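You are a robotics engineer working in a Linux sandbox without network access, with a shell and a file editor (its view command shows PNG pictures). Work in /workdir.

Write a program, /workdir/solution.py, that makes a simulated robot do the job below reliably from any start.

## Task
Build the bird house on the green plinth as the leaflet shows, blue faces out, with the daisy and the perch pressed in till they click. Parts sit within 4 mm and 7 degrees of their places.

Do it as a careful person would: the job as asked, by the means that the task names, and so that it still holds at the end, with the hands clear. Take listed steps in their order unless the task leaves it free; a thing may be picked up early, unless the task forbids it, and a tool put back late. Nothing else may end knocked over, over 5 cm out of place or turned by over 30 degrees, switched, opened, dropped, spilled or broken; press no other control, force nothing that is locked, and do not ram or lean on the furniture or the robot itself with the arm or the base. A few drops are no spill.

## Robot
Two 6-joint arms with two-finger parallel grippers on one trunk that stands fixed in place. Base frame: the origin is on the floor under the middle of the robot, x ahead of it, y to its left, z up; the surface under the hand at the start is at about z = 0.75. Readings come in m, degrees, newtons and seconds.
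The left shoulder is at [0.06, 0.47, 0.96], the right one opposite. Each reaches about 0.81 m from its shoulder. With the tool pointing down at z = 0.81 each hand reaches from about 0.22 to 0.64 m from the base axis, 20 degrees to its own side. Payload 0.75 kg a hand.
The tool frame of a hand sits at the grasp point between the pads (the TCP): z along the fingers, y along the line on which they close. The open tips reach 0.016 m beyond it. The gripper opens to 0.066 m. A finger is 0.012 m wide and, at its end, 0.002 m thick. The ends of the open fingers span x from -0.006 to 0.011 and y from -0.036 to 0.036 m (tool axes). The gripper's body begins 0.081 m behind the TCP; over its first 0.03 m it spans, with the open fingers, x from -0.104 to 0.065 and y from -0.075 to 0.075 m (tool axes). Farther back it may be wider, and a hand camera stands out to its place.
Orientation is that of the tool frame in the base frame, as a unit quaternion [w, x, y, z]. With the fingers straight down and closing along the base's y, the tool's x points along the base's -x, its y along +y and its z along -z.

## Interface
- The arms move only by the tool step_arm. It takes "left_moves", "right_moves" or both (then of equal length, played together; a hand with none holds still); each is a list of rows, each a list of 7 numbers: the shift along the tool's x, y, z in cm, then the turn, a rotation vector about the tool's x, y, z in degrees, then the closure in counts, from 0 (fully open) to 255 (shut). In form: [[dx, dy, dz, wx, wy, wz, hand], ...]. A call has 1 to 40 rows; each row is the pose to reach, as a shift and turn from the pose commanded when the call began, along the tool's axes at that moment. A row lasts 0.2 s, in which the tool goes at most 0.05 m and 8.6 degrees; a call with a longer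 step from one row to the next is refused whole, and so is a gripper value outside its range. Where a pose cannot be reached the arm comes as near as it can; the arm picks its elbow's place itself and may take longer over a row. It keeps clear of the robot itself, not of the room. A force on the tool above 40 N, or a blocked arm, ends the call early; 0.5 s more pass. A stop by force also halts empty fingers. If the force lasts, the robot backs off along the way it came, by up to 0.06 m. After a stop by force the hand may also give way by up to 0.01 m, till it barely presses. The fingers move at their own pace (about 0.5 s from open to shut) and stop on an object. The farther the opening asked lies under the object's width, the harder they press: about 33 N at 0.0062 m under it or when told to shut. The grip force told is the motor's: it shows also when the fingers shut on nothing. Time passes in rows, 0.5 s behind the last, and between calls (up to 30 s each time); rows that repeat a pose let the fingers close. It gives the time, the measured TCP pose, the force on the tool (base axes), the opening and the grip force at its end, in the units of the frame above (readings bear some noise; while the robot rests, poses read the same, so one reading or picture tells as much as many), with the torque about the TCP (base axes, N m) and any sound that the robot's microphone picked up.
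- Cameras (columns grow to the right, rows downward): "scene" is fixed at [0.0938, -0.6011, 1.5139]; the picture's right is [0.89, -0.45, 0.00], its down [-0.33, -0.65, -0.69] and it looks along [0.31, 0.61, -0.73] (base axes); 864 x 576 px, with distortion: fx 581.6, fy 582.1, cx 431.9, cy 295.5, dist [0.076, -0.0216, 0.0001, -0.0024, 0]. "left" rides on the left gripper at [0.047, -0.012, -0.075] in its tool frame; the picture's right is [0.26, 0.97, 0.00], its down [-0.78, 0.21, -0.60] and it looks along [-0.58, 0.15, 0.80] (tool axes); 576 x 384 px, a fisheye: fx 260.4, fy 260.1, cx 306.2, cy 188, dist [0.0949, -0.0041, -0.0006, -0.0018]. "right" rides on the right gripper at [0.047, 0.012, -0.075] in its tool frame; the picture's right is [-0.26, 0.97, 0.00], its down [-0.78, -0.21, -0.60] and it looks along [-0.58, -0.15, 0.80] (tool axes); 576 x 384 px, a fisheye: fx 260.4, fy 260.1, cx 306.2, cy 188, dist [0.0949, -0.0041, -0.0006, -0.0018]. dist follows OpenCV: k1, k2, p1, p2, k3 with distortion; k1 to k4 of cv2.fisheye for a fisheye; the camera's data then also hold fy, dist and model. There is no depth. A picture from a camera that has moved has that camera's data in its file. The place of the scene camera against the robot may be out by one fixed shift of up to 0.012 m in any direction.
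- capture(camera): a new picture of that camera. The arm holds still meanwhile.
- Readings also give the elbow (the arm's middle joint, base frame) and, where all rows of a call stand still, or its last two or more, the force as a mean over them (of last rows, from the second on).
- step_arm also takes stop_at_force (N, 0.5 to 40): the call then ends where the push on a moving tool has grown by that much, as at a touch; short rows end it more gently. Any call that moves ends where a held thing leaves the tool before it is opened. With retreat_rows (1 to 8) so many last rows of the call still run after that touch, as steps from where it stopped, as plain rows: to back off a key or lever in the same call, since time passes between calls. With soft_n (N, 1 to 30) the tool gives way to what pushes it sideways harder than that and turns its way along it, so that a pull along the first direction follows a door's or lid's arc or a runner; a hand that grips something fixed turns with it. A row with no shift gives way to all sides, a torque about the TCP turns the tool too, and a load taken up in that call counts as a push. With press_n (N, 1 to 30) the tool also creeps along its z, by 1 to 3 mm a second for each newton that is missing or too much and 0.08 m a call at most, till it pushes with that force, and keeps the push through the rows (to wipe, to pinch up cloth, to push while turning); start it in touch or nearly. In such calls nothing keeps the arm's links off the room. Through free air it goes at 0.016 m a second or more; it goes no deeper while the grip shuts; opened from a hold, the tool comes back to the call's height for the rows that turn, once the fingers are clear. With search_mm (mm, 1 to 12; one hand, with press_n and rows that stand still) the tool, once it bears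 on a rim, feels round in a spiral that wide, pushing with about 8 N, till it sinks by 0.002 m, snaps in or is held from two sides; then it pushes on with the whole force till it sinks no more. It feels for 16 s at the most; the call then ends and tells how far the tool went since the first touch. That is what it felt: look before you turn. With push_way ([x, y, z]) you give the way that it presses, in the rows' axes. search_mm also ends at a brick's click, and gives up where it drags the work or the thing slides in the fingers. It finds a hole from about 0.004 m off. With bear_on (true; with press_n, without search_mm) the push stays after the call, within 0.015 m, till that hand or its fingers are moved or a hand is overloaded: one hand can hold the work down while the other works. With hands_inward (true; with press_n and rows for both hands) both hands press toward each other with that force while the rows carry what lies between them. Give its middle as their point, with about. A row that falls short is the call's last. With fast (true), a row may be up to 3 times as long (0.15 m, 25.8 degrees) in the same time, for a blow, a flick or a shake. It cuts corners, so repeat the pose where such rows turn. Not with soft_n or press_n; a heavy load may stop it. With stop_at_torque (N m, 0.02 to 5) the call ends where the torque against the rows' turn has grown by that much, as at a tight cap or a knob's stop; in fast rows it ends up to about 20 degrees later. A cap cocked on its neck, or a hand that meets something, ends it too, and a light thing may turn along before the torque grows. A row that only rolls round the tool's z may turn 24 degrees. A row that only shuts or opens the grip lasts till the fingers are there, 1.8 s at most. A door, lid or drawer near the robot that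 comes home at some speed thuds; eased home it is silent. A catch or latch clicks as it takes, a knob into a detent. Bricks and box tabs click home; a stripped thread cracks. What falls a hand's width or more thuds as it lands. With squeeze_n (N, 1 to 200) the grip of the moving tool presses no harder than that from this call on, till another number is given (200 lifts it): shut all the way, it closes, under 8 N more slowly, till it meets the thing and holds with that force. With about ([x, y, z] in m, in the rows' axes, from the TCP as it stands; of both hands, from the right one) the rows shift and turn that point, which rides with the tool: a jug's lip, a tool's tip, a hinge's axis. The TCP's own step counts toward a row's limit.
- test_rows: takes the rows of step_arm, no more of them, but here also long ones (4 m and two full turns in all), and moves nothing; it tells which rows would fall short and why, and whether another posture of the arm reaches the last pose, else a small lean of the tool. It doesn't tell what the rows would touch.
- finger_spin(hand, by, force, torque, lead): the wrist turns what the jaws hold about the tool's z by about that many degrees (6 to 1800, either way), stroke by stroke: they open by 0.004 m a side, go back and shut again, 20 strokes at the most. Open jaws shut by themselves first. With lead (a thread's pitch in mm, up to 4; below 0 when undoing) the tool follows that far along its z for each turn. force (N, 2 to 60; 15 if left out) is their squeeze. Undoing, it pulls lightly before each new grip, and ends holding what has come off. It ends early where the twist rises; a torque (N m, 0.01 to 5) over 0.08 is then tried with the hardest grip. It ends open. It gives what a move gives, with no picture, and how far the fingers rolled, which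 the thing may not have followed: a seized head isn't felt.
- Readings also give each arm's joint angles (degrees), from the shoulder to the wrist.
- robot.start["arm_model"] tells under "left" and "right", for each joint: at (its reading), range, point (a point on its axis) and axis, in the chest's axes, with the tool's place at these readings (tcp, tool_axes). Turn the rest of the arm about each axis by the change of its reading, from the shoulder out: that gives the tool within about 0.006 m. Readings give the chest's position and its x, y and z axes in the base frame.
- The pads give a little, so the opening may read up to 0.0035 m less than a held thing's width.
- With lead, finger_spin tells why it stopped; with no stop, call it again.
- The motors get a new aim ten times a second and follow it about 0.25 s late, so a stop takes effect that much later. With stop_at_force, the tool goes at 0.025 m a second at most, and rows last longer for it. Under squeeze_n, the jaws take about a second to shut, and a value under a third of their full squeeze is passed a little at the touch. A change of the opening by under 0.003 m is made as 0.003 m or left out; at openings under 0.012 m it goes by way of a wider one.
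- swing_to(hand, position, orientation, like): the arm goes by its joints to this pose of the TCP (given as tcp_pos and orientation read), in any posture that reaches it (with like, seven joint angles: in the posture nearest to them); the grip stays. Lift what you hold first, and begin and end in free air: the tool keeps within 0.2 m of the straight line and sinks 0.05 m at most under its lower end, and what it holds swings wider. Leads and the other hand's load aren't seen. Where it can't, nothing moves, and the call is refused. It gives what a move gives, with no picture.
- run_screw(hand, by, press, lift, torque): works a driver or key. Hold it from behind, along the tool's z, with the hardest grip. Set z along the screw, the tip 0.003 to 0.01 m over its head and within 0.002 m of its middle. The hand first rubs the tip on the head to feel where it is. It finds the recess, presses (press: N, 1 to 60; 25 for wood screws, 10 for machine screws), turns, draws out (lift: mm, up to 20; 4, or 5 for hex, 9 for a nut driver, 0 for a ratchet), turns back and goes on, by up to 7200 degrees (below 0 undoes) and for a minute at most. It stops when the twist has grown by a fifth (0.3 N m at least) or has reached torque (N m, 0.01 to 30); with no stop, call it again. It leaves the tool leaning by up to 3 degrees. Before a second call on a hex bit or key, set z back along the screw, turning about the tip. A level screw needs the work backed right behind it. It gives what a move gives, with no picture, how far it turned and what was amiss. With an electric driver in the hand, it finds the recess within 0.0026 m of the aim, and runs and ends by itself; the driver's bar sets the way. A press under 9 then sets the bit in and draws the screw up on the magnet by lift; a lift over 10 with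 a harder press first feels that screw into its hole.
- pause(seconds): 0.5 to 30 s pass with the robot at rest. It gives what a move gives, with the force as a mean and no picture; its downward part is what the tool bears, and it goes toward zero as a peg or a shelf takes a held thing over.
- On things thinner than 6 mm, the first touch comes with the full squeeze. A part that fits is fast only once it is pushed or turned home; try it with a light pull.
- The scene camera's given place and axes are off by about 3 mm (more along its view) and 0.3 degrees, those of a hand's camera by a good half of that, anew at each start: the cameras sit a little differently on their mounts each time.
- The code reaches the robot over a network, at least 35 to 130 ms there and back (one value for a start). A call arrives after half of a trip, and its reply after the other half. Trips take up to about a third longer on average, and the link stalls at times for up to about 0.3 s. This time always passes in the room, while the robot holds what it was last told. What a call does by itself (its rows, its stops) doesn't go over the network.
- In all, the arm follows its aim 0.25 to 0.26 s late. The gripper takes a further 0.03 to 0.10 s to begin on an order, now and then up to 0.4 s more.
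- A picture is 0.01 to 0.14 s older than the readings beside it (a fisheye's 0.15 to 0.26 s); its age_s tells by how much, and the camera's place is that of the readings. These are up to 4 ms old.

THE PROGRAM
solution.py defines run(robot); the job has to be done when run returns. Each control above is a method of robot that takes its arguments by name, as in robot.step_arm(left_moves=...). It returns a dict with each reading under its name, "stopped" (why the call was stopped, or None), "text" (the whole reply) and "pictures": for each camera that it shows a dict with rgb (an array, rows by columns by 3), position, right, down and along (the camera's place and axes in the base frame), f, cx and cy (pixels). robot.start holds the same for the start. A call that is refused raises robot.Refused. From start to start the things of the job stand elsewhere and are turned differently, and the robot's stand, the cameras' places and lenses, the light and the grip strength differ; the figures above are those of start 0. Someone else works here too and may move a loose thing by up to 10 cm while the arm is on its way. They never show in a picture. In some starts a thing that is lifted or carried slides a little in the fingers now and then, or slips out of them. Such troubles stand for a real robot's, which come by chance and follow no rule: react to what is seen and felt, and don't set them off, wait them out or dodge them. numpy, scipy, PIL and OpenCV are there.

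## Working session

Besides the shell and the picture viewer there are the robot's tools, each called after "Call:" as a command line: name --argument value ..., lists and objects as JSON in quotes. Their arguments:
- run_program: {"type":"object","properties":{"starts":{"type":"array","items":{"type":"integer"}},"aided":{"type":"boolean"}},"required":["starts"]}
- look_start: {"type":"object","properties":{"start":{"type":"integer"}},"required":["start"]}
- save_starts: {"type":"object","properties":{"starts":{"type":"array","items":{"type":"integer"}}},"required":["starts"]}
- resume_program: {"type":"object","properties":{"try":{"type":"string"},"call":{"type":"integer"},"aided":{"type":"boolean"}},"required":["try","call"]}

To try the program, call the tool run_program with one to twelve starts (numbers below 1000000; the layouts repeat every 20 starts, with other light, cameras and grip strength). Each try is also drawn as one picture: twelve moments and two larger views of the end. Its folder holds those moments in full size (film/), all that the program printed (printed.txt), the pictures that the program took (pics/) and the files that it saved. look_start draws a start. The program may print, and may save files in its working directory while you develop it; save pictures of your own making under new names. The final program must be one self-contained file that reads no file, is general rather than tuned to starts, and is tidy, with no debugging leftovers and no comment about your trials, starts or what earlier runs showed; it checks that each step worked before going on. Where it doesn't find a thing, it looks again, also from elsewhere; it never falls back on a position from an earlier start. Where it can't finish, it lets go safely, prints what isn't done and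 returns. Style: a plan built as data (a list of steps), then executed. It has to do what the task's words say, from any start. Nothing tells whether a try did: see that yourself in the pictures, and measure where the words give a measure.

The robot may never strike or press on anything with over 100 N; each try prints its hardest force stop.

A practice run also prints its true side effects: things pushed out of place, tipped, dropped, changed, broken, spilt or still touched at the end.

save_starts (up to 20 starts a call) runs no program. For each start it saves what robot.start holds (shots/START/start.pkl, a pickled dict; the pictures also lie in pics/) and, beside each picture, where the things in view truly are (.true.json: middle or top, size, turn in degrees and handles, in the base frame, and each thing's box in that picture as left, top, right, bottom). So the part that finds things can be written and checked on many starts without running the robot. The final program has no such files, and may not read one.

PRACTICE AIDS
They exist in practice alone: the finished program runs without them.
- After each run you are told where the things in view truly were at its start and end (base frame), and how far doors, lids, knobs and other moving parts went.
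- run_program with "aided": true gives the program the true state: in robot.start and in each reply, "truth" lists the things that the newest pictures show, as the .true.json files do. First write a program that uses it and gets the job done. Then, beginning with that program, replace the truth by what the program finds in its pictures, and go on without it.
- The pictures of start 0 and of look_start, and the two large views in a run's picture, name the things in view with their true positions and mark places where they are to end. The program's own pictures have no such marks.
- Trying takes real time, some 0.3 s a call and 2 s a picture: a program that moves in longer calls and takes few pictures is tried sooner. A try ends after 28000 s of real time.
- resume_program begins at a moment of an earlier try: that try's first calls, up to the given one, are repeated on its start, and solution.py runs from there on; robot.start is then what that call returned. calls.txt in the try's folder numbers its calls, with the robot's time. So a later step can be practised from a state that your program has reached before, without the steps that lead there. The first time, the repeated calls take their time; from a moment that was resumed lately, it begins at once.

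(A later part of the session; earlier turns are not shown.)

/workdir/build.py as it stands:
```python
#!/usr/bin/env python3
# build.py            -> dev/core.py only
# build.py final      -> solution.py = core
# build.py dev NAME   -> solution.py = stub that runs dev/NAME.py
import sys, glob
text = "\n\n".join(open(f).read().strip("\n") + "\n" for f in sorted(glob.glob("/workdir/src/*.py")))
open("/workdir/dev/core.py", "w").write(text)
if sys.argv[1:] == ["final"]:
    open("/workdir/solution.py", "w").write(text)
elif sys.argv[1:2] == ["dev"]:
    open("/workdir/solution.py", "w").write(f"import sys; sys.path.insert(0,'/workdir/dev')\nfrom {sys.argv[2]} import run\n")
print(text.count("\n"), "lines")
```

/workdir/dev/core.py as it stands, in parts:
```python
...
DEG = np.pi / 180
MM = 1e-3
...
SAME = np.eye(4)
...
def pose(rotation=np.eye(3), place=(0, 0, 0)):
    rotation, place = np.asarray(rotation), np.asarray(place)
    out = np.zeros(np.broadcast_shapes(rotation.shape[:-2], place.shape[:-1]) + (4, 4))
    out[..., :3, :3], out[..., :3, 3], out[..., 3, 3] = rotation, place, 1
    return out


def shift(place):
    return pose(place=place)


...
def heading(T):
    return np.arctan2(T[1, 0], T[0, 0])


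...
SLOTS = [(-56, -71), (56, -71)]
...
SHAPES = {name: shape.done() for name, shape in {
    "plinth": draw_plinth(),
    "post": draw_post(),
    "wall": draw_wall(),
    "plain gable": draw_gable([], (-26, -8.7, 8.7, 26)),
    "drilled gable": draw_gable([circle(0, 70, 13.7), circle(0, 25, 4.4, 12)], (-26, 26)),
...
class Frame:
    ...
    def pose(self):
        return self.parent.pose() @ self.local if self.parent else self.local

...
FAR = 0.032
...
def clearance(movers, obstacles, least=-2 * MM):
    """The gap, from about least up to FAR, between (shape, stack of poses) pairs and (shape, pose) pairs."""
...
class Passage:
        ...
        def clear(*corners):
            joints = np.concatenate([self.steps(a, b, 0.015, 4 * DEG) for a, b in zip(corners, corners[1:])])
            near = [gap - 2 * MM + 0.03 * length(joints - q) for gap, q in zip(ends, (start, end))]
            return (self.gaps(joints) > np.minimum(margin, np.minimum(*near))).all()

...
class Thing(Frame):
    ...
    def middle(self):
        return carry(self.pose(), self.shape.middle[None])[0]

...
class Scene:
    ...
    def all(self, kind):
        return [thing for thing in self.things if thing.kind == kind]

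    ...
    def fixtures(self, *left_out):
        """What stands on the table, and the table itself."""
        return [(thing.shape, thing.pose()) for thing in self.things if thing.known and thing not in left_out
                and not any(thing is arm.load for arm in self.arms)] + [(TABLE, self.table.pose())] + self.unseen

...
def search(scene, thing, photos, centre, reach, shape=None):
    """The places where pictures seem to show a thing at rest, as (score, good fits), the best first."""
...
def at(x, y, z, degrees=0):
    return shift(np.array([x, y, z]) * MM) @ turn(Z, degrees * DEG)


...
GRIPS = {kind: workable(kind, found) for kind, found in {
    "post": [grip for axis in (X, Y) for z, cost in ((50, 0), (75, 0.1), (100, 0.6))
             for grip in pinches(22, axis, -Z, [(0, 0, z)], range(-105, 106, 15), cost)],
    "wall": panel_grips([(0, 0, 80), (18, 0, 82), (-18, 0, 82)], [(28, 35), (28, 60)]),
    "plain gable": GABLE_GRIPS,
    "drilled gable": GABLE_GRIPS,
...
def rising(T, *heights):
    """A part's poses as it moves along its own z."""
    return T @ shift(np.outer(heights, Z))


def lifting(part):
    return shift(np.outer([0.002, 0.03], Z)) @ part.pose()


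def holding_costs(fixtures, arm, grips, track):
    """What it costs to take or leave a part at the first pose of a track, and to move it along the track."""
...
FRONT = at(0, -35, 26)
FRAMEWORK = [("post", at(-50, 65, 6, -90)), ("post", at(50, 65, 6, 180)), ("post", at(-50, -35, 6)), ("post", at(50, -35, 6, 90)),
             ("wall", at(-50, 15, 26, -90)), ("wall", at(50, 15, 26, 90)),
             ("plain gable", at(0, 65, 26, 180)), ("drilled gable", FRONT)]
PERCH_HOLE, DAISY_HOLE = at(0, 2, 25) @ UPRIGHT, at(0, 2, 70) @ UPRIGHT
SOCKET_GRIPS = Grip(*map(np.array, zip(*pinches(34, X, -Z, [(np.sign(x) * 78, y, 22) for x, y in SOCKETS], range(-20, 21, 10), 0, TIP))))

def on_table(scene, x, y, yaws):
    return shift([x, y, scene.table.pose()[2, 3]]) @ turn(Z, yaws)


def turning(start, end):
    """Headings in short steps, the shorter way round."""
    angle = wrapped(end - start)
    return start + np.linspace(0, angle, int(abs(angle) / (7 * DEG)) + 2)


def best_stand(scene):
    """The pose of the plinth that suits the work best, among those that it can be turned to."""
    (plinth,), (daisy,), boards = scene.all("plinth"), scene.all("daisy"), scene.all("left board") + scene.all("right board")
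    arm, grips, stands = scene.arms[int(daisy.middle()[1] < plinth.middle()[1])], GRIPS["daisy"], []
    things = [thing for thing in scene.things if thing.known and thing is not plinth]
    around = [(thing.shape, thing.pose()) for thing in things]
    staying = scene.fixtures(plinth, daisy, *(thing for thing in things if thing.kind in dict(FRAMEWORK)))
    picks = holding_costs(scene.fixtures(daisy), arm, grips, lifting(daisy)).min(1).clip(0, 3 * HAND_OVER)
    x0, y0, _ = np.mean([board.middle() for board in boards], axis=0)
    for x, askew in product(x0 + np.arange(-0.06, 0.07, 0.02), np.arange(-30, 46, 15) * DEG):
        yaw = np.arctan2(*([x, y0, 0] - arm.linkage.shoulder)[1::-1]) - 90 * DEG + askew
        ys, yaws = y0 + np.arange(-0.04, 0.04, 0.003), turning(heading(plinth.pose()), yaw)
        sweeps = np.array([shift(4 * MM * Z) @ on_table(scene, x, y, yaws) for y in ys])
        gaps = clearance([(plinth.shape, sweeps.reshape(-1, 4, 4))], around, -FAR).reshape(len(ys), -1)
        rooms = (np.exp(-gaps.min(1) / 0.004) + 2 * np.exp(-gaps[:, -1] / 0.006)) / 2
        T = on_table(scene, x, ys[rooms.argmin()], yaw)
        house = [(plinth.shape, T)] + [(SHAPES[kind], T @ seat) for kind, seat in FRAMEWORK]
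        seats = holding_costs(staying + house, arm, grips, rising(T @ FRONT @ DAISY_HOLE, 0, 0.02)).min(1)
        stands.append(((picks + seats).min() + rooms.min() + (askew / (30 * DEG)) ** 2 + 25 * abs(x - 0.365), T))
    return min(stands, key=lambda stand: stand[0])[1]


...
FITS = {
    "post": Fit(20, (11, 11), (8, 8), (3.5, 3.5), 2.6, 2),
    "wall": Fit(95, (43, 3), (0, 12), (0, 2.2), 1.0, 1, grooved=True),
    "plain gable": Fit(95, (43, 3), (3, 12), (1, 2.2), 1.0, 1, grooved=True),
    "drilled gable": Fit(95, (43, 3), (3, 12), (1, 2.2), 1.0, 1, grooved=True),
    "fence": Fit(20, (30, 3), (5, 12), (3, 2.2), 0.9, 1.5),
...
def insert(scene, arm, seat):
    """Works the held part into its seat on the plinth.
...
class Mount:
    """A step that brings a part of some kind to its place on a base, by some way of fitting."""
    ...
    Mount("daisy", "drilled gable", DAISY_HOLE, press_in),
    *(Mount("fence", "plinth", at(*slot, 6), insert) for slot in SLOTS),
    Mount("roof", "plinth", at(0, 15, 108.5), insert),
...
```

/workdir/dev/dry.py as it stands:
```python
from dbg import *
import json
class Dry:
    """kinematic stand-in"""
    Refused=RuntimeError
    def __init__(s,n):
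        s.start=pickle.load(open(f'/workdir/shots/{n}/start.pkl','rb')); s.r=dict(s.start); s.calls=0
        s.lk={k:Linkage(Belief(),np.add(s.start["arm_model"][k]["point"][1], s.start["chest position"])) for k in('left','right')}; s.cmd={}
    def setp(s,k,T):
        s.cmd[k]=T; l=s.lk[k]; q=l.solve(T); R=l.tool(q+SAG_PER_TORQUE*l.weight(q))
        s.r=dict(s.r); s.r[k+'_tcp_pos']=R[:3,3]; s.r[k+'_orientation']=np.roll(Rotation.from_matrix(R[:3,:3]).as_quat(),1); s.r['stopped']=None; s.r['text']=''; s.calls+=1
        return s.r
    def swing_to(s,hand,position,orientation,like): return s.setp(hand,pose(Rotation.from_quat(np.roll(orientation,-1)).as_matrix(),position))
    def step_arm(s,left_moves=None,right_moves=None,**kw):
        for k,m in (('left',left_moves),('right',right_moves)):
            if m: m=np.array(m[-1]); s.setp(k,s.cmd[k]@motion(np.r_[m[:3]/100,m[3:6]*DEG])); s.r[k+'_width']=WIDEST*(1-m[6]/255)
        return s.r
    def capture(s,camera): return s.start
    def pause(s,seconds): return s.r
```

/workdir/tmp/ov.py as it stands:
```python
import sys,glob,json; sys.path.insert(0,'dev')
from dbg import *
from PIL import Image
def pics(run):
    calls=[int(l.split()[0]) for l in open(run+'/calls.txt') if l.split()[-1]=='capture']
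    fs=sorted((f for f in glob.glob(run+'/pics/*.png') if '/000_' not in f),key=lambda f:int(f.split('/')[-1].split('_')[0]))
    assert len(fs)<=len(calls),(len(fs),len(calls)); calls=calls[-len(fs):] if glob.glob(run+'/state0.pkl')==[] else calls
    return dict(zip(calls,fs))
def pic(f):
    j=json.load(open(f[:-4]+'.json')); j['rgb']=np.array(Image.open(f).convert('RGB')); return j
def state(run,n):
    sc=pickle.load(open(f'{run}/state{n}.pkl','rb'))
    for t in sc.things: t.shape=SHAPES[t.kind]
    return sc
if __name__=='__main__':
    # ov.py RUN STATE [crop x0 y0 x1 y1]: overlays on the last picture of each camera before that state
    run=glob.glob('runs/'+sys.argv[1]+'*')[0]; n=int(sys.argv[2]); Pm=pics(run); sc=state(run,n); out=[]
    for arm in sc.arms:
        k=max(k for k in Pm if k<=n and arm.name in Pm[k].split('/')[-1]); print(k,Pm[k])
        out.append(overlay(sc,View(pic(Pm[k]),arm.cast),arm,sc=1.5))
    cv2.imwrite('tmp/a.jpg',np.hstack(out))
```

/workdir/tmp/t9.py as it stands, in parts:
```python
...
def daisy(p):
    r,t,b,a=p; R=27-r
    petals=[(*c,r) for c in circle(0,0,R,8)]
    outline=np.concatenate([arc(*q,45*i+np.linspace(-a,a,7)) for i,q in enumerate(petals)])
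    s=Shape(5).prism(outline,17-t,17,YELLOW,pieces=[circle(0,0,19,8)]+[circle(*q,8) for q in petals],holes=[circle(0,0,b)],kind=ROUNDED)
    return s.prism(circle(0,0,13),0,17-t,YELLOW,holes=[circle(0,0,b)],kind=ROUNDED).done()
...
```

```bash
cd /workdir; python3 - <<'P'
import sys; sys.path.insert(0,'tmp'); from ed import sub
sub('79','''def best_stand(scene):
    """The pose of the plinth that suits the work best, among those that it can be turned to."""
    (plinth,), (daisy,), boards = scene.all("plinth"), scene.all("daisy"), scene.all("left board") + scene.all("right board")
    arm, grips, stands = scene.arms[int(daisy.middle()[1] < plinth.middle()[1])], GRIPS["daisy"], []
''','''def front_costs(staying, arm, stand, kind, seat):
    """What it costs to fit a part at the front by each row of its grips, with the house at some stand."""
    house = [(SHAPES[kind], stand @ place) for kind, place in (("plinth", SAME), *FRAMEWORK)]
    track = rising(stand @ seat, 0, FITS[kind].depth * MM + 0.012)
    return (holding_costs(staying + house, arm, GRIPS[kind], track) + GRIPS[kind].cost).min(1)


def best_stand(scene):
    """The pose of the plinth that suits the work best, even if it is missed a little, among those that it can be turned to."""
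    (plinth,), (daisy,), boards = scene.all("plinth"), scene.all("daisy"), scene.all("left board") + scene.all("right board")
    arm, stands = scene.arms[int(daisy.middle()[1] < plinth.middle()[1])], []
''')
sub('79','''    picks = holding_costs(scene.fixtures(daisy), arm, grips, lifting(daisy))''','''    picks = holding_costs(scene.fixtures(daisy), arm, GRIPS["daisy"], lifting(daisy))''')
sub('79','''        house = [(plinth.shape, T)] + [(SHAPES[kind], T @ seat) for kind, seat in FRAMEWORK]
        seats = holding_costs(staying + house, arm, grips, rising(T @ FRONT @ DAISY_HOLE, 0, 0.02)).min(1)
        stands.append(((picks + seats).min() + rooms.min() + (askew / (30 * DEG)) ** 2 + 25 * abs(x - 0.365), T))
''','''        pressing = (picks + front_costs(staying, arm, T, "daisy", FRONT @ DAISY_HOLE)).min()
        fencing = sum(min(front_costs(staying, arm, shift(miss * X) @ T, "fence", seat).min(), 12)
                      for seat, miss in product(FENCE_SEATS, (-0.012, 0.012))) / 2
        stands.append((pressing + fencing + rooms.min() + (askew / (30 * DEG)) ** 2 + 25 * abs(x - 0.365), T))
        DBG.append((x, askew / DEG, T[1, 3], yaw / DEG, pressing, fencing, rooms.min(), stands[-1][0]))
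''')
sub('79','''SOCKET_GRIPS =''','''FENCE_SEATS = [at(*slot, 6) for slot in SLOTS]
DBG = []
SOCKET_GRIPS =''')
sub('90','''Mount("fence", "plinth", at(*slot, 6), insert) for slot in SLOTS''','''Mount("fence", "plinth", place, insert) for place in FENCE_SEATS''')
P
./build.py; cat > tmp/a4.py <<'P'
import sys,re,time; sys.path[:0]=['.','dev','tmp']
from ov import *
import core
for r in sys.argv[1:]:
    run=glob.glob('runs/'+r+'*')[0]; t=open(run+'/out.txt').read(); n=int(re.search(r'=== \[(\d+)\] \d+s step 1 ',t)[1]); sc=state(run,n)
    DBG.clear(); t0=time.time(); T=best_stand(sc); D=np.array(DBG)
    print(r,'old',re.search(r'best_stand \(\d+s\) (.*)',t)[1],'new',T[:2,3].round(3),round(heading(T)/DEG),f'{time.time()-t0:.0f}s')
    for d in D[np.argsort(D[:,-1])[:4]]: print('     x %.3f ask %3.0f y %.3f yaw %3.0f press %.1f fence %.1f room %.1f = %.1f'%tuple(d))
P
python3 tmp/a4.py 049_start61 049_start68 051_start97 051_start99 046_start59 049_start95 050_start73 051_start89
```

```text
2483 lines
049_start61 old [ 0.34 -0.08] -22 new [ 0.36 -0.08] -9 25s
     x 0.361 ask  30 y -0.084 yaw  -9 press 4.0 fence 1.9 room 0.6 = 7.6
     x 0.341 ask  30 y -0.087 yaw  -7 press 4.0 fence 2.2 room 0.4 = 8.1
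     x 0.381 ask  30 y -0.087 yaw -11 press 4.9 fence 1.8 room 0.8 = 8.8
     x 0.361 ask  45 y -0.084 yaw   6 press 4.4 fence 1.5 room 0.6 = 8.9
049_start68 old [0.38 0.02] -19 new [0.38 0.02] -19 20s
     x 0.382 ask  15 y 0.020 yaw -19 press 5.2 fence 1.3 room 0.7 = 7.9
     x 0.322 ask  45 y 0.014 yaw  17 press 4.1 fence 1.2 room 0.1 = 8.8
     x 0.302 ask  45 y 0.014 yaw  19 press 4.1 fence 1.5 room 0.1 = 9.5
     x 0.362 ask  15 y 0.014 yaw -17 press 8.2 fence 1.4 room 0.1 = 10.1
051_start97 old [0.34 0.  ] -15 new [0.32 0.  ] 17 21s
     x 0.316 ask  45 y 0.004 yaw  17 press 3.8 fence 1.2 room 0.1 = 8.5
     x 0.356 ask  15 y 0.004 yaw -17 press 6.8 fence 1.6 room 0.1 = 9.0
     x 0.336 ask  45 y 0.004 yaw  15 press 5.0 fence 1.2 room 0.1 = 9.3
     x 0.356 ask  30 y 0.004 yaw  -2 press 7.2 fence 1.2 room 0.1 = 9.8
051_start99 old [0.35 0.12] 19 new [0.31 0.12] 22 15s
     x 0.313 ask  45 y 0.117 yaw  22 press 4.1 fence 2.1 room 1.2 = 11.0
     x 0.293 ask  45 y 0.114 yaw  24 press 4.1 fence 2.0 room 1.5 = 11.8
     x 0.413 ask  15 y 0.138 yaw -16 press 4.9 fence 2.0 room 3.4 = 11.8
     x 0.413 ask -15 y 0.135 yaw -46 press 4.9 fence 2.0 room 3.5 = 12.0
046_start59 old [0.39 0.12] 1 new [0.39 0.12] 1 16s
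     x 0.394 ask  30 y 0.124 yaw   1 press 4.1 fence 2.0 room 0.3 = 8.1
     x 0.374 ask  30 y 0.124 yaw   2 press 5.2 fence 1.8 room 0.2 = 8.4
     x 0.414 ask  15 y 0.142 yaw -16 press 4.7 fence 2.0 room 2.0 = 10.2
     x 0.414 ask -15 y 0.142 yaw -46 press 4.7 fence 2.2 room 2.1 = 10.5
049_start95 old [0.41 0.1 ] 11 new [0.41 0.09] -49 19s
     x 0.414 ask -15 y 0.089 yaw -49 press 5.0 fence 1.6 room 6.3 = 14.4
     x 0.374 ask  30 y 0.059 yaw  -1 press 10.3 fence 1.3 room 1.6 = 14.5
     x 0.414 ask  15 y 0.092 yaw -19 press 5.3 fence 1.5 room 6.3 = 14.6
     x 0.374 ask  15 y 0.059 yaw -16 press 10.8 fence 1.3 room 2.1 = 14.7
050_start73 old [0.36 0.12] -12 new [0.36 0.12] -12 15s
     x 0.356 ask  15 y 0.123 yaw -12 press 5.3 fence 1.6 room 0.1 = 7.4
     x 0.356 ask  30 y 0.123 yaw   3 press 4.7 fence 1.7 room 0.1 = 7.7
     x 0.376 ask  15 y 0.132 yaw -13 press 5.3 fence 1.7 room 0.9 = 8.4
     x 0.336 ask  30 y 0.117 yaw   5 press 5.4 fence 1.6 room 0.0 = 8.8
051_start89 old [0.35 0.06] -14 new [0.37 0.06] -16 18s
     x 0.373 ask  15 y 0.061 yaw -16 press 4.9 fence 1.3 room 1.2 = 7.8
     x 0.353 ask  15 y 0.061 yaw -14 press 4.9 fence 1.6 room 0.9 = 8.0
     x 0.393 ask  15 y 0.058 yaw -17 press 4.9 fence 1.3 room 1.2 = 8.3
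     x 0.373 ask   0 y 0.061 yaw -31 press 5.5 fence 1.6 room 1.6 = 8.9
```

```bash
cd /workdir; for r in 046_start59 051_start99 049_start68 049_start95; do echo $r; grep -m6 "^  \(plinth\|roof\|left board\|right board\|leaflet\|lamp\) " runs/$r/out.txt | sed 's/z-axis.*//;s/  */ /g'; done; cat tmp/lay.py | head -20; grep -n "leaflet" src/20_shapes.py; grep -n -A8 "def draw_leaflet" src/20_shapes.py
```

```text
046_start59
 plinth [366.9 107.4 763. ] yaw -94.1 
 roof [324.2 -99.4 809.6] yaw 88.0 
 left board [354.2 412. 765.4] yaw -76.9 
 right board [ 353.6 -162.3 761.4] yaw -90.2 
 leaflet [ 621.2 -142.7 881.6] yaw -86.0 
 lamp [ 550.7 -476.2 799.4] yaw -90.4 
051_start99
 plinth [366.2 106.6 763.3] yaw -94.1 
 roof [ 373.2 -102.2 809.8] yaw 89.9 
 left board [353.4 411.3 765.6] yaw -76.9 
 right board [ 353.1 -162.7 761.6] yaw -90.1 
 leaflet [ 603.3 -139.7 881.7] yaw -90.1 
 lamp [ 548. -476.4 799.6] yaw -91.1 
049_start68
 plinth [375.6 -0.5 763.4] yaw -93.6 
 roof [ 365.4 -213.5 809.8] yaw 93.2 
 left board [334.3 304.9 765.8] yaw -94.5 
 right board [ 348.8 -275. 761.7] yaw -86.8 
 leaflet [ 609.9 -236.7 881.9] yaw -84.3 
 lamp [ 544.3 -577.7 799.8] yaw -90.6 
049_start95
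 plinth [395.9 51.8 762.6] yaw -89.8 
 roof [ 365.8 -158.9 809.2] yaw 95.3 
 left board [356.4 340. 765.1] yaw -76.0 
 right board [ 351.4 -220.9 761.1] yaw -84.6 
 leaflet [ 612.9 -177.7 881.2] yaw -88.5 
 lamp [ 553.7 -522.1 799.1] yaw -89.2 
import cv2, numpy as np, json
for i in range(20):
    T={}
    c=json.load(open(f'shots/{i}/pics/000_scene.json'))
    print(i,c['position'],c['along'],c['f'])
    for cam in ('scene','left','right'):
        for t in json.load(open(f'shots/{i}/pics/000_{cam}.true.json'))['things']:
            T[(t['name'],tuple(t['centre']))]=t
    print('   ',' | '.join(f"{t['name'].split()[0][:3]}{t['name'].split()[-1][:4]} {t['centre'][0]:.3f},{t['centre'][1]:.3f},{t['centre'][2]:.3f} {t.get('yaw','-')}/{t.get('tilt','-')}" for k,t in T.items()))
223:def draw_leaflet():
224:    leaflet = Shape(30).prism(rectangle(0, 148.5, 420, 297), -3, 0, WHITE, shift(-96 * Y) @ turn(X, 63 * DEG))
225:    return leaflet.solid(np.array([(x, y, z) for x in (-210, 210) for y, z in ((-104, 0), (96, 0), (38, 258))]))
255:    "leaflet": draw_leaflet(),
223:def draw_leaflet():
224-    leaflet = Shape(30).prism(rectangle(0, 148.5, 420, 297), -3, 0, WHITE, shift(-96 * Y) @ turn(X, 63 * DEG))
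225-    return leaflet.solid(np.array([(x, y, z) for x in (-210, 210) for y, z in ((-104, 0), (96, 0), (38, 258))]))
226-
227-
228-def draw_lamp():
229-    """The lamp is known by its display and its two keys."""
230-    def rounded(width, depth, radius):
231-        corners = rectangle(0, 0, width - 2 * radius, depth - 2 * radius)
```

```bash
cd /workdir; sed -i 's|(askew / (30 \* DEG)) \*\* 2|(askew / (25 * DEG)) ** 2|' src/79_plinth.py; ./build.py; cat > tmp/a4.py <<'P'
import sys,re,time; sys.path[:0]=['.','dev','tmp']
from ov import *
import core
for r in sys.argv[1:]:
    run=glob.glob('runs/'+r+'*')[0]; t=open(run+'/out.txt').read(); n=int(re.search(r'=== \[(\d+)\] \d+s step 1 ',t)[1]); sc=state(run,n)
    DBG.clear(); t0=time.time(); T=best_stand(sc); D=np.array(DBG); pl=sc.all('plinth')[0]
    d=D[D[:,-1].argmin()]
    sw=shift(4*MM*Z)@on_table(sc,T[0,3],T[1,3],turning(heading(pl.pose()),heading(T)))
    g=sorted((round(clearance([(pl.shape,sw)],[(t.shape,t.pose())],-FAR).min()*1e3),t.kind) for t in sc.things if t.known and t is not pl)[:2]
    print(int(r.split('start')[1])%20,r,'old',re.search(r'best_stand \(\d+s\) (.*)',t)[1],'new x %.3f ask %3.0f y %.3f yaw %3.0f press %.1f fence %.1f room %.1f = %.1f'%tuple(d),g,flush=True)
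P
(python3 tmp/a4.py 049_start80 049_start61 048_start62 048_start63 048_start64 049_start65 050_start66 050_start67 049_start68 050_start69 050_start70 > tmp/o1 &  python3 tmp/a4.py 049_start71 050_start72 050_start73 046_start54 046_start55 049_start95 046_start56 051_start97 046_start58 046_start59 051_start99 > tmp/o2; wait); cat tmp/o1 tmp/o2; grep '!!!' runs/046_start55/out.txt | head -5
```

```text
2483 lines
0 049_start80 old [0.37 0.04] -16 new x 0.370 ask  15 y 0.044 yaw -16 press 5.3 fence 1.3 room 0.5 = 7.6 [(0, 'right board'), (2, 'left board')]
1 049_start61 old [ 0.34 -0.08] -22 new x 0.361 ask  30 y -0.084 yaw  -9 press 4.0 fence 1.9 room 0.6 = 8.1 [(-1, 'left board'), (1, 'roof')]
2 048_start62 old [0.37 0.05] -16 new x 0.373 ask  15 y 0.053 yaw -16 press 4.8 fence 1.3 room 0.1 = 6.7 [(9, 'right board'), (12, 'left board')]
3 048_start63 old [0.4  0.04] -19 new x 0.404 ask  15 y 0.040 yaw -19 press 6.0 fence 1.3 room 1.8 = 10.5 [(-5, 'right board'), (-4, 'left board')]
4 048_start64 old [ 0.37 -0.11] -26 new x 0.373 ask  15 y -0.108 yaw -26 press 5.7 fence 2.0 room 1.0 = 9.2 [(-2, 'left board'), (-2, 'right board')]
5 049_start65 old [0.37 0.06] -15 new x 0.369 ask  15 y 0.064 yaw -15 press 4.6 fence 1.3 room 0.0 = 6.4 [(19, 'left board'), (19, 'right board')]
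6 050_start66 old [ 0.41 -0.03] -23 new x 0.406 ask  15 y -0.028 yaw -23 press 4.4 fence 1.3 room 0.0 = 7.1 [(18, 'left board'), (20, 'right board')]
7 050_start67 old [0.36 0.07] -14 new x 0.362 ask  15 y 0.067 yaw -14 press 4.6 fence 1.3 room 0.1 = 6.4 [(9, 'right board'), (11, 'left board')]
8 049_start68 old [0.38 0.02] -19 new x 0.382 ask  15 y 0.020 yaw -19 press 5.2 fence 1.3 room 0.7 = 8.0 [(-1, 'leaflet'), (0, 'left board')]
9 050_start69 old [0.35 0.06] -14 new x 0.372 ask  15 y 0.061 yaw -16 press 4.9 fence 1.3 room 1.1 = 7.8 [(-3, 'left board'), (0, 'right board')]
10 050_start70 old [0.37 0.05] -15 new x 0.368 ask  15 y 0.049 yaw -15 press 4.7 fence 1.3 room 0.3 = 6.7 [(3, 'right board'), (6, 'left board')]
11 049_start71 old [0.37 0.  ] -18 new x 0.367 ask  15 y 0.004 yaw -18 press 4.8 fence 1.4 room 0.0 = 6.6 [(26, 'left board'), (28, 'right board')]
12 050_start72 old [0.37 0.01] -18 new x 0.370 ask  15 y 0.015 yaw -18 press 5.1 fence 1.3 room 0.5 = 7.4 [(1, 'left board'), (1, 'right board')]
13 050_start73 old [0.36 0.12] -12 new x 0.356 ask  15 y 0.123 yaw -12 press 5.3 fence 1.6 room 0.1 = 7.6 [(7, 'leaflet'), (10, 'left board')]
14 046_start54 old [ 0.39 -0.03] -22 new x 0.385 ask  15 y -0.033 yaw -22 press 7.8 fence 1.4 room 0.7 = 10.8 [(0, 'leaflet'), (1, 'left board')]
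15 046_start55 old [0.41 0.07] -49 new x 0.414 ask -15 y 0.073 yaw -49 press 5.1 fence 1.5 room 5.0 = 13.2 [(-7, 'leaflet'), (-4, 'left board')]
15 049_start95 old [0.41 0.1 ] 11 new x 0.414 ask -15 y 0.089 yaw -49 press 5.0 fence 1.6 room 6.3 = 14.5 [(-7, 'leaflet'), (-7, 'left board')]
16 046_start56 old [ 0.39 -0.04] -23 new x 0.392 ask  15 y -0.040 yaw -23 press 5.1 fence 1.4 room 1.2 = 8.8 [(-3, 'leaflet'), (10, 'left board')]
17 051_start97 old [0.34 0.  ] -15 new x 0.356 ask  15 y 0.004 yaw -17 press 6.8 fence 1.6 room 0.1 = 9.1 [(6, 'right board'), (7, 'left board')]
18 046_start58 old [ 0.35 -0.11] -24 new x 0.374 ask  15 y -0.108 yaw -25 press 5.6 fence 2.0 room 2.4 = 10.6 [(-6, 'left board'), (-4, 'right board')]
19 046_start59 old [0.39 0.12] 1 new x 0.394 ask  30 y 0.124 yaw   1 press 4.1 fence 2.0 room 0.3 = 8.6 [(3, 'leaflet'), (6, 'right board')]
19 051_start99 old [0.35 0.12] 19 new x 0.413 ask  15 y 0.138 yaw -16 press 4.9 fence 2.0 room 3.4 = 11.9 [(-7, 'leaflet'), (-1, 'left board')]
!!! [634] 1537s the plain gable does not go in
!!! [791] 1953s no hand can get at the post
!!! [800] 1969s no hand can get at the post
!!! [810] 1985s no hand can get at the post
!!! [828] 2019s no hand can get at the post
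```

```bash
cd /workdir; python3 - <<'P'
import sys; sys.path.insert(0,'tmp'); from ed import sub
sub('79','''        DBG.append((x, askew / DEG, T[1, 3], yaw / DEG, pressing, fencing, rooms.min(), stands[-1][0]))
''','')
sub('79','''DBG = []
''','')
sub('79','''        pressing = (picks + front_costs(staying, arm, T, "daisy", FRONT @ DAISY_HOLE)).min()
''','''        pressing = sum((pick + front_costs(staying, arm, T, kind, FRONT @ hole)).min()
                       for kind, hole, pick in (("daisy", DAISY_HOLE, picks), ("perch", PERCH_HOLE, 0)))
''')
P
./build.py; sed -n 1,12p dev/truth.py; tail -130 runs/052_start104/calls.txt | awk '{printf "%s ", $0; if (NR%6==0) print ""}' | cut -c1-200; ls runs/052_start104/pics | tail -32 | grep png | tr '\n' ' '
```

```text
2482 lines
from dbg import *
import json
from dry import Dry
def things_of(n):
    T={}
    for cam in ('scene','left','right'):
        for t in json.load(open(f'/workdir/shots/{n}/pics/000_{cam}.true.json'))['things']: T[(t['name'],tuple(t['centre']))]=t
    return list(T.values())
def true_scene(n):
    sc=Scene(Dry(n)); sc.unseen=[]; TT=things_of(n); s=spread(.3,.2)
    def get(name): return [t for t in TT if name in t['name']]
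    def add(k,par,T): t=sc.add(k); t.put(par,T,s); return t
482 882.4 s step_arm 483 886.8 s step_arm 484 890.4 s step_arm 485 894.0 s step_arm 486 895.7 s pause 487 895.8 s capture 
488 897.7 s step_arm 489 899.4 s pause 490 899.5 s capture 491 901.5 s step_arm 492 902.9 s step_arm 493 904.3 s step_arm 
494 905.9 s step_arm 495 907.9 s step_arm 496 909.5 s pause 497 909.6 s capture 498 914.5 s step_arm 499 918.3 s step_arm 
500 921.9 s step_arm 501 926.1 s step_arm 502 927.7 s pause 503 927.8 s capture 504 928.0 s capture 505 930.9 s step_arm 
506 932.4 s step_arm 507 933.8 s step_arm 508 935.3 s step_arm 509 936.7 s step_arm 510 938.3 s step_arm 511 940.1 s step_arm 
512 942.7 s step_arm 513 945.4 s step_arm 514 948.0 s step_arm 515 950.6 s step_arm 516 953.2 s step_arm 517 954.3 s step_arm 
518 955.9 s pause 519 956.0 s capture 520 956.2 s capture 521 958.7 s step_arm 522 960.3 s step_arm 523 961.9 s step_arm 
524 965.5 s step_arm 525 967.2 s step_arm 526 968.8 s step_arm 527 970.4 s step_arm 528 973.0 s step_arm 529 975.6 s step_arm 
530 976.6 s step_arm 531 978.3 s pause 532 978.4 s capture 533 978.5 s capture 534 980.7 s step_arm 535 982.3 s step_arm 
536 984.5 s step_arm 537 986.1 s pause 538 986.2 s capture 539 986.4 s capture 540 992.2 s step_arm 541 996.0 s step_arm 
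542 999.6 s step_arm 543 1004.2 s step_arm 544 1008.2 s step_arm 545 1009.8 s pause 546 1009.9 s capture 547 1012.3 s step_arm 
548 1013.9 s pause 549 1014.0 s capture 550 1016.0 s step_arm 551 1017.0 s step_arm 552 1018.6 s step_arm 553 1019.6 s step_arm 
554 1021.2 s step_arm 555 1023.5 s step_arm 556 1026.6 s step_arm 557 1029.6 s step_arm 558 1031.2 s step_arm 559 1034.6 s step_arm 
560 1036.2 s pause 561 1036.3 s capture 562 1039.5 s step_arm 563 1041.1 s pause 564 1041.2 s capture 565 1045.3 s step_arm 
566 1048.5 s step_arm 567 1050.1 s pause 568 1050.2 s capture 569 1055.4 s step_arm 570 1060.4 s step_arm 571 1063.8 s step_arm 
572 1065.4 s pause 573 1065.5 s capture 574 1067.7 s step_arm 575 1069.1 s step_arm 576 1070.7 s pause 577 1070.8 s capture 
578 1072.9 s step_arm 579 1074.5 s step_arm 580 1076.5 s step_arm 581 1078.2 s pause 582 1078.3 s capture 583 1086.3 s step_arm 
584 1090.0 s step_arm 585 1091.4 s step_arm 586 1094.8 s step_arm 587 1098.1 s step_arm 588 1099.7 s pause 589 1099.8 s capture 
590 1102.0 s step_arm 591 1103.6 s pause 592 1103.7 s capture 593 1105.8 s step_arm 594 1107.2 s step_arm 595 1108.6 s step_arm 
596 1110.0 s step_arm 597 1111.6 s step_arm 598 1112.6 s step_arm 599 1114.3 s step_arm 600 1116.6 s step_arm 601 1118.2 s pause 
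602 1118.3 s capture 603 1123.1 s step_arm 604 1130.3 s step_arm 605 1131.2 s swing_to 606 1132.0 s swing_to 607 1133.0 s step_arm 
608 1134.6 s step_arm 609 1136.8 s step_arm 610 1140.2 s step_arm 611 1143.4 s step_arm 
571_right.png 583_left.png 584_right.png 590_left.png 591_right.png 598_right.png 601_right.png 613_right.png 617_right.png 621_right.png 626_right.png 630_right.png 635_right.png 643_left.png 646_left.png 656_left.png 
```

View /workdir/runs/052_start104/film.png

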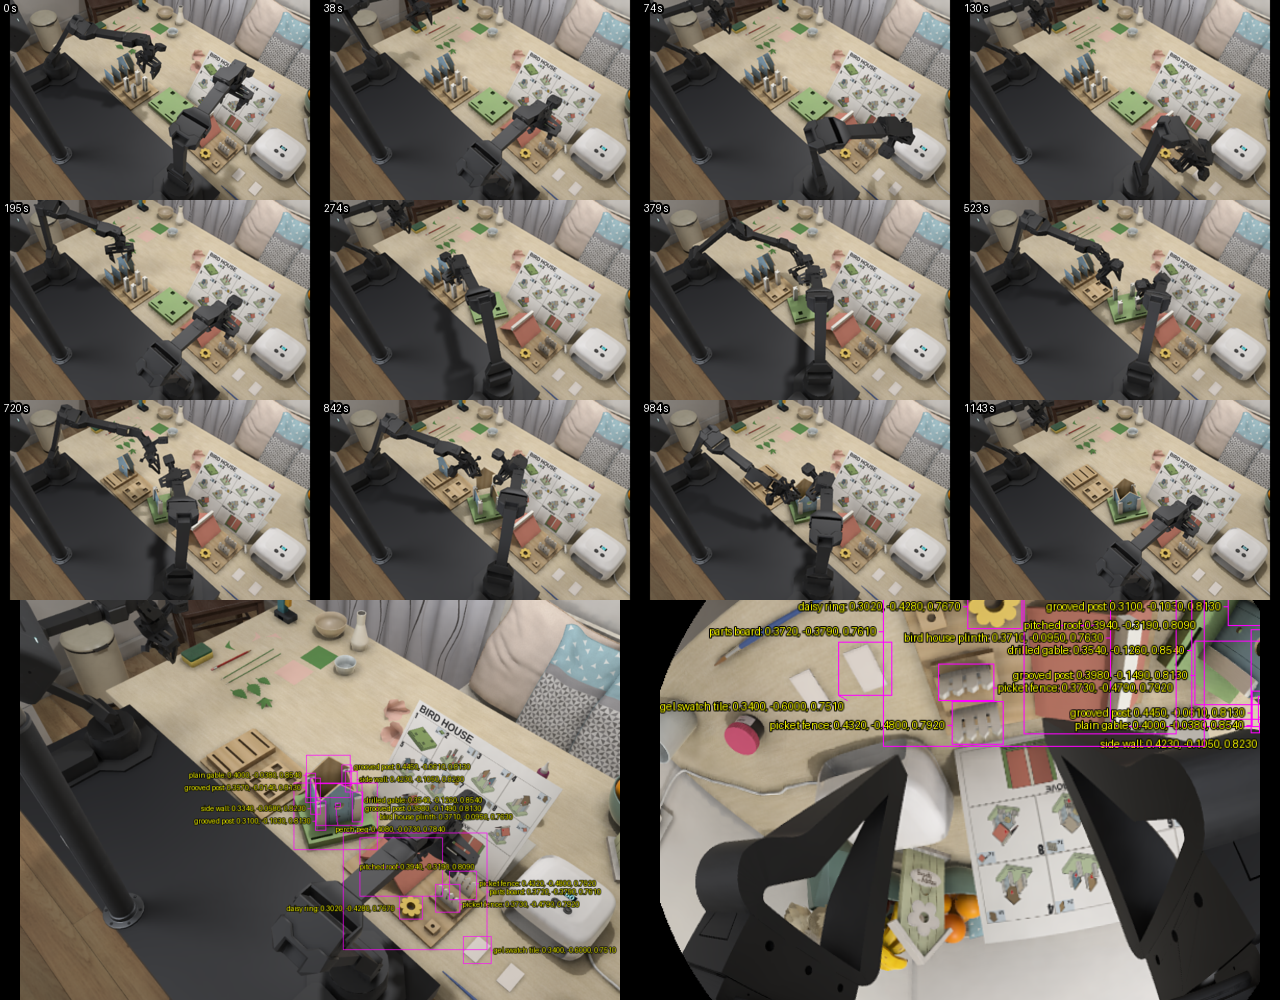

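```bash
cd /workdir; cat tmp/mk.py | head -20; cd runs/052_start104/pics; python3 /workdir/tmp/mk.py /workdir/tmp/a.jpg 3 0.8 613_right.png 617_right.png 621_right.png 626_right.png 630_right.png 635_right.png 643_left.png 646_left.png 656_left.png
```

```text
#!/usr/bin/env python3
# montage: mk.py out cols scale files...
import sys, cv2, numpy as np, os
out,cols,sc=sys.argv[1],int(sys.argv[2]),float(sys.argv[3])
ims=[]
for f in sys.argv[4:]:
    crop=None
    if '@' in f: f,c=f.split('@'); crop=list(map(int,c.split(',')))
    im=cv2.imread(f)
    if crop: im=im[crop[1]:crop[3],crop[0]:crop[2]]
    im=cv2.resize(im,None,fx=sc,fy=sc,interpolation=cv2.INTER_CUBIC if sc>1 else cv2.INTER_AREA)
    cv2.putText(im,os.path.basename(f)[:-4],(3,14),0,0.5,(0,0,255),1)
    ims.append(im)
H=max(i.shape[0] for i in ims); W=max(i.shape[1] for i in ims)
ims=[cv2.copyMakeBorder(i,0,H-i.shape[0],0,W-i.shape[1],0) for i in ims]
while len(ims)%cols: ims.append(np.zeros_like(ims[0]))
cv2.imwrite(out,np.vstack([np.hstack(ims[j:j+cols]) for j in range(0,len(ims),cols)]))
```

View /workdir/tmp/a.jpg

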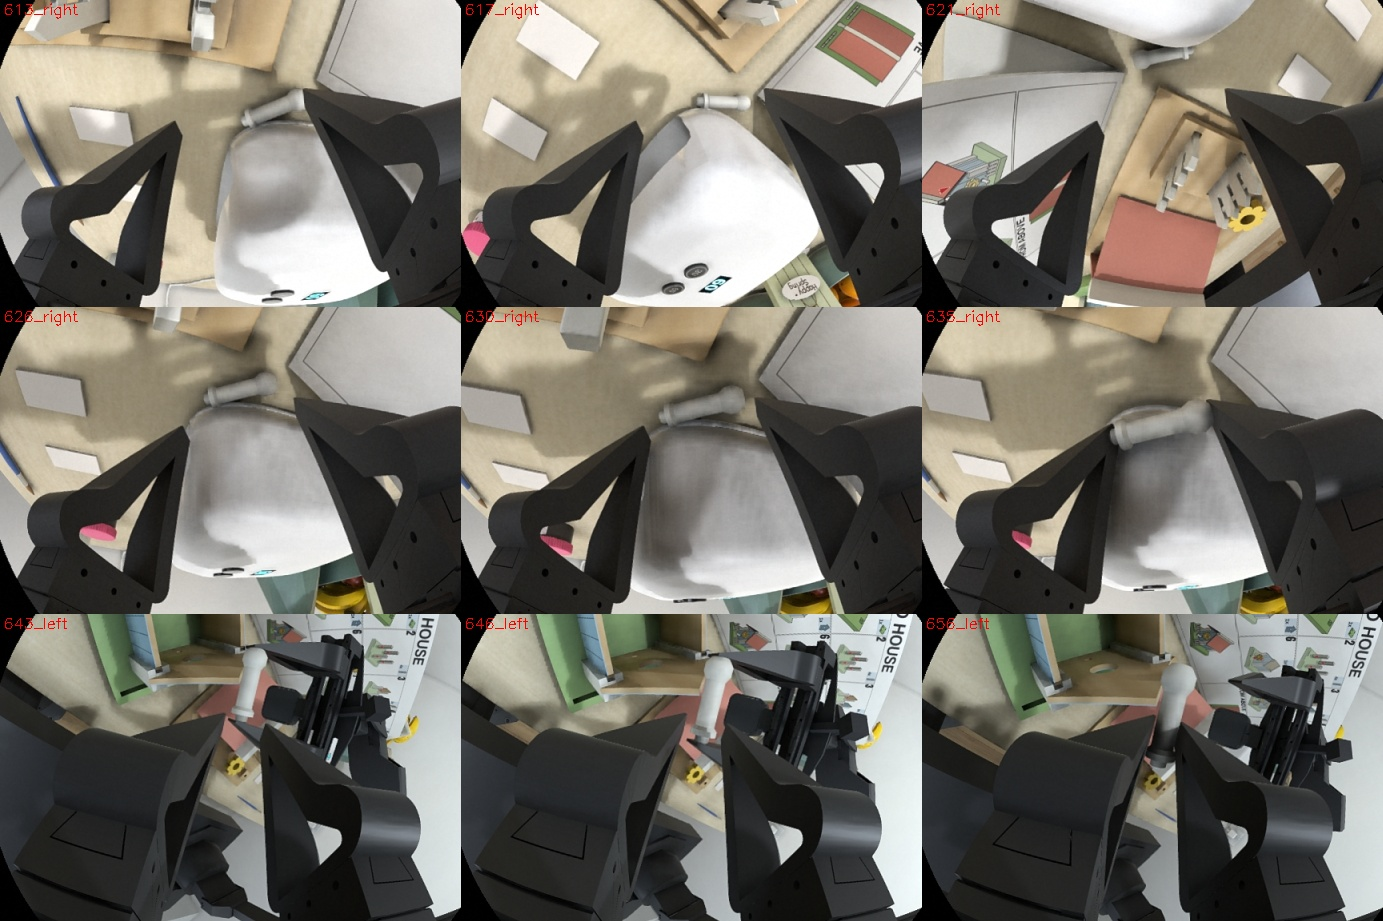

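```bash
cd /workdir; for f in runs/04[689]_*/out.txt runs/05[01]*/out.txt; do awk -v f=$f '/step 10/{p=1} /step 11/{p=0} p&&/way_from/{s=s" | "$4" "$5" "$6 $7 $8 $9 $10 $11 $12 $13 $14 $15} END{split(f,a,"start"); print (a[2]+0)%20, s}' $f; done | sort -n | sed 's/\(-\)\?0\.//g' | cut -c1-200 | awk 'length>8'
```

```text
0  | (1s) 4.9 right70deg@[4.4.28.]w11>None | (0s) 2.4 right69deg@[5.5.27.]w11>None
0  | (1s) 6.2 right75deg@[5.42.]w16>None | (0s) 1.3 right75deg@[5.42.]w16>None | (4s) 14.7 right95deg@[4]w16>90deg@[-3.-4.24.]w49 | (1s) 7.3 left90deg@[-2.-4.24.]w49>60deg@[1.5.29.]w11 | (0s) 1.6 righ
1  | (1s) 7.0 right70deg@[-1.5.28.]w11>None | (0s) 2.0 right70deg@[-2.6.28.]w11>None
2  | (4s) 17.8 right90deg@[-1.5.17.]w11>90deg@[5.24.]w49 | (4s) 12.8 right90deg@[-2.7.17.]w11>90deg@[5.24.]w49 | (1s) 7.2 left90deg@[4.25.]w49>60deg@[-4.2.29.]w11 | (0s) 1.6 right60deg@[-5.3.29.]w11>N
3  | (1s) 11.9 right70deg@[-1.5.28.]w11>None | (0s) 2.1 right70deg@[-1.6.29.]w11>None
4  | (3s) 17.6 right70deg@[1.5.28.]w11>None | (0s) 1.7 right71deg@[3.11.31.]w11>None
5  | (1s) 3.3 right60deg@[5.29.]w11>None | (0s) 1.5 right61deg@[5.3]w11>None
6  | (1s) 6.4 right60deg@[5.2]w11>None | (1s) 4.1 right70deg@[5.28.]w11>None | (0s) 1.8 right69deg@[7.28.]w11>None
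7  | (1s) 13.3 right60deg@[2.4.29.]w11>None | (4s) 13.6 right90deg@[5.26.]w11>90deg@[-5.-1.24.]w49 | (3s) 12.2 right91deg@[5.25.]w11>90deg@[5.-1.24.]w49 | (1s) 7.3 left90deg@[5.-1.25.]w49>60deg@[-4.2.
8  | (1s) 2.7 right50deg@[4.29.]w11>None | (0s) 2.2 right50deg@[5.29.]w11>None
9  | (4s) 14.3 right60deg@[-1.5.2]w11>None | (1s) 12.3 right60deg@[-1.5.2]w11>None | (2s) 13.5 right60deg@[-1.5.2]w11>None | (5s) 13.9 right60deg@[-1.5.2]w11>None | (0s) 3.1 right60deg@[-1.6.21.]w11>N
10  | (4s) 15.7 right90deg@[5.26.]w11>90deg@[-5.-1.24.]w49 | (1s) 7.5 right70deg@[-1.5.28.]w11>None | (0s) 2.4 right71deg@[-2.7.29.]w11>None
11  | (5s) 15.6 right110deg@[4.15.]w11>90deg@[-3.-4.24.]w49 | (5s) 13.7 right110deg@[5.16.]w11>90deg@[3.-4.24.]w49 | (1s) 7.3 left90deg@[3.-4.24.]w49>60deg@[-1.5.29.]w11 | (0s) 1.6 right60deg@[-2.5.3]
12  | (1s) 6.1 right60deg@[2.4.29.]w11>None | (1s) 9.9 right70deg@[5.28.]w11>None | (0s) 2.5 right70deg@[5.27.]w11>None
13  | (1s) 13.4 right45deg@[4.45.]w16>None | (0s) 1.6 right45deg@[3.44.]w16>None
13  | (3s) 17.6 right100deg@[5.25.]w11>90deg@[5.-2.24.]w49 | (3s) 19.2 right90deg@[-1.5.24.]w49>120deg@[3.-3.15.]w11 | (3s) 16.6 right90deg@[-1.4.25.]w49>120deg@[-4.15.]w11 | (1s) 9.2 left120deg@[-5.1
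14  | (1s) 13.3 right90deg@[-1.5.41.]w16>None | (0s) 7.9 right91deg@[-2.6.4]w16>None | (7s) 13.3 right101deg@[-1.3.38.]w16>90deg@[-3.-4.24.]w49 | (1s) 6.4 left90deg@[-3.-3.24.]w49>70deg@[5.1.28.]w11 |
15  | (1s) 2.8 right50deg@[4.29.]w11>None | (0s) 2.3 right50deg@[5.29.]w11>None
15  | (1s) 3.2 right50deg@[4.29.]w11>None | (0s) 2.6 right51deg@[4.3]w11>None
16  | (1s) 16 right60deg@[-1.4.3]w11>None | (0s) 2.3 right59deg@[-2.7.32.]w11>None
17  | (1s) 13.2 right75deg@[3.4.42.]w16>None | (4s) 21.1 right90deg@[2.5.24.]w49>90deg@[-4.-2.17.]w11 | (3s) 15.0 right90deg@[2.4.25.]w49>90deg@[-4.-2.17.]w11 | (1s) 9.8 left90deg@[-5.-2.17.]w11>75deg
17  | (4s) 19.6 right90deg@[2.5.24.]w49>120deg@[-2.-3.15.]w11 | (3s) 17.8 right60deg@[1.5.2]w11>None | (0s) 3.1 right60deg@[21.]w11>None
18  | (1s) 1.8 right50deg@[-4.-2.29.]w11>None | (0s) 1.3 right52deg@[-4.-2.29.]w11>None
19  | (1s) 5.2 right60deg@[5.44.]w16>None | (0s) 1.0 right63deg@[4.44.]w16>None
19  | (3s) 17.1 right60deg@[5.44.]w16>None | (1s) 3.3 right60deg@[2.4.29.]w11>None | (1s) 3.3 right60deg@[2.4.29.]w11>None
```

```bash
cd /workdir; grep -n -A8 "def draw_perch" src/20_shapes.py; grep -n -A14 "def lathe\|def turned\|def revolve" src/20_shapes.py | head -30; for r in 050_start73 051_start97 048_start77; do awk '/step 10/{p=1} /step 11/{p=0} p' runs/$r/out.txt | grep "way_from\|!!!\|hand_over\|pick_up\|DROP" | sed 's/  */ /g;s/\[ /[/g' | cut -c1-130; echo; done
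```

```text
195:def draw_perch():
196-    profile = [(0, 0), (4, 0), (4, 5), (7.5, 5), (7.5, 8), (5.6, 9.5), (5.6, 36), (8, 40), (8, 45), (5, 49), (0, 49)]
197-    shape = Shape(5).lathe(profile, WHITE)
198-    for radius, z0, z1 in ((4, 0, 5), (7.5, 5, 8.5), (5.6, 8.5, 36)):
199-        shape.block(circle(0, 0, radius, 8), z0, z1)
200-    return shape.solid(np.concatenate([level(circle(0, 0, r, 8), z) for r, z in profile[6:]]))
201-
202-
203-def draw_roof():
85:    def lathe(self, profile, colour, corners=16):
86-        """A profile of (radius, height) pairs, from the bottom up, turned about z."""
87-        profile, self.round = np.array(profile, float), True
88-        sides = np.diff(profile, axis=0)
89-        normals = unit(np.c_[sides[:, 1], 0 * sides[:, 1], -sides[:, 0]])
90-        points = np.insert(profile, 1, 0, axis=1)
91-        ahead, half = (turn(Z, k * np.pi / corners)[:3, :3] for k in (2, 1))
92-        for frame, k in product(turn(Z, np.arange(corners) * 2 * np.pi / corners), range(len(sides))):
93-            if sides[k, 1]:
94-                self.edge(frame, points[k], points[k + 1], half.T @ normals[k], half @ normals[k], ROUNDED)
95-                for u in self.stations(0, length(sides[k])):
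96-                    self.spot(frame, points[k] + unit(points[[k + 1]] - points[k]) * u, normals[k], colour)
97-            if k and normals[k - 1] @ (points[k + 1] - points[k]) < 0:
98-                self.edge(frame, points[k], ahead @ points[k], half @ normals[k - 1], half @ normals[k], ROUNDED)
99-        return self
 [602] 1142s way_from_table (3s) 17.6 right 100deg@[0. 5. 25.]w11 > 90deg@[5. -2. 24.]w49
 [614] DROP perch
 [616] 1155s pick_up failed: the perch slipped out of the fingers
!!! [616] 1155s the perch slipped out of the fingers
 [629] 1170s way_from_table (3s) 19.2 right 90deg@[-1. 5. 24.]w49 > 120deg@[3. -3. 15.]w11
 [642] 1182s pick_up (13s) [-0.06 0.95 -0.05]mm [-0.1 -0.21 -0.02]deg w48.0
 [642] 1185s way_from_hand (3s) 16.6 right 90deg@[-1. 4. 25.]w49 > 120deg@[-0. -4. 15.]w11
 [662] 1215s hand_over (30s) [-0.02 0.8 0.16]mm [-0.26 -0.2 0.01]deg w12.0
 [662] 1216s way_from_hand (1s) 9.2 left 120deg@[0. -5. 14.]w11 > 50deg@[4. -1. 29.]w11
 [681] 1245s hand_over (30s) [0.6 -0.22 0.38]mm [-0.12 -0.47 0.01]deg w9.6
 [681] 1245s way_from_hand (0s) 2.1 right 50deg@[4. -1. 29.]w11 > None

 [728] 1215s way_from_table (4s) 19.6 right 90deg@[2. 5. 24.]w49 > 120deg@[-2. -3. 15.]w11
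 [744] DROP perch
 [746] 1241s pick_up failed: the perch slipped out of the fingers
!!! [746] 1241s the perch slipped out of the fingers
 [760] 1260s way_from_table (3s) 17.8 right 60deg@[1. 5. 20.]w11 > None
 [776] 1280s pick_up (20s) [1.2 4.96 -1.61]mm [0.25 -0.21 -0.02]deg w9.6
 [776] 1280s way_from_hand (0s) 3.1 right 60deg@[0. -0. 21.]w11 > None

 [500] 1173s way_from_table (1s) 13.2 right 75deg@[3. 4. 42.]w16 > None
 [514] 1199s pick_up failed: the perch is not where it was
!!! [514] 1199s the perch is not where it was
 [528] 1224s way_from_table (4s) 21.1 right 90deg@[2. 5. 24.]w49 > 90deg@[-4. -2. 17.]w11
 [540] 1243s pick_up (19s) [0.51 0.45 -0.28]mm [-0.4 -0.06 -0.05]deg w48.0
 [540] 1247s way_from_hand (3s) 15.0 right 90deg@[2. 4. 25.]w49 > 90deg@[-4. -2. 17.]w11
 [558] 1288s hand_over (42s) [0.6 -0.16 -0.31]mm [0.38 -0.11 -0.07]deg w9.4
 [558] 1289s way_from_hand (1s) 9.8 left 90deg@[-5. -2. 17.]w11 > 75deg@[4. 3. 42.]w16
 [578] 1331s hand_over (42s) [-0.36 0.08 0.43]mm [0.23 0.17 0.08]deg w14.0
 [578] 1331s way_from_hand (0s) 1.2 right 75deg@[5. 3. 42.]w16 > None
```

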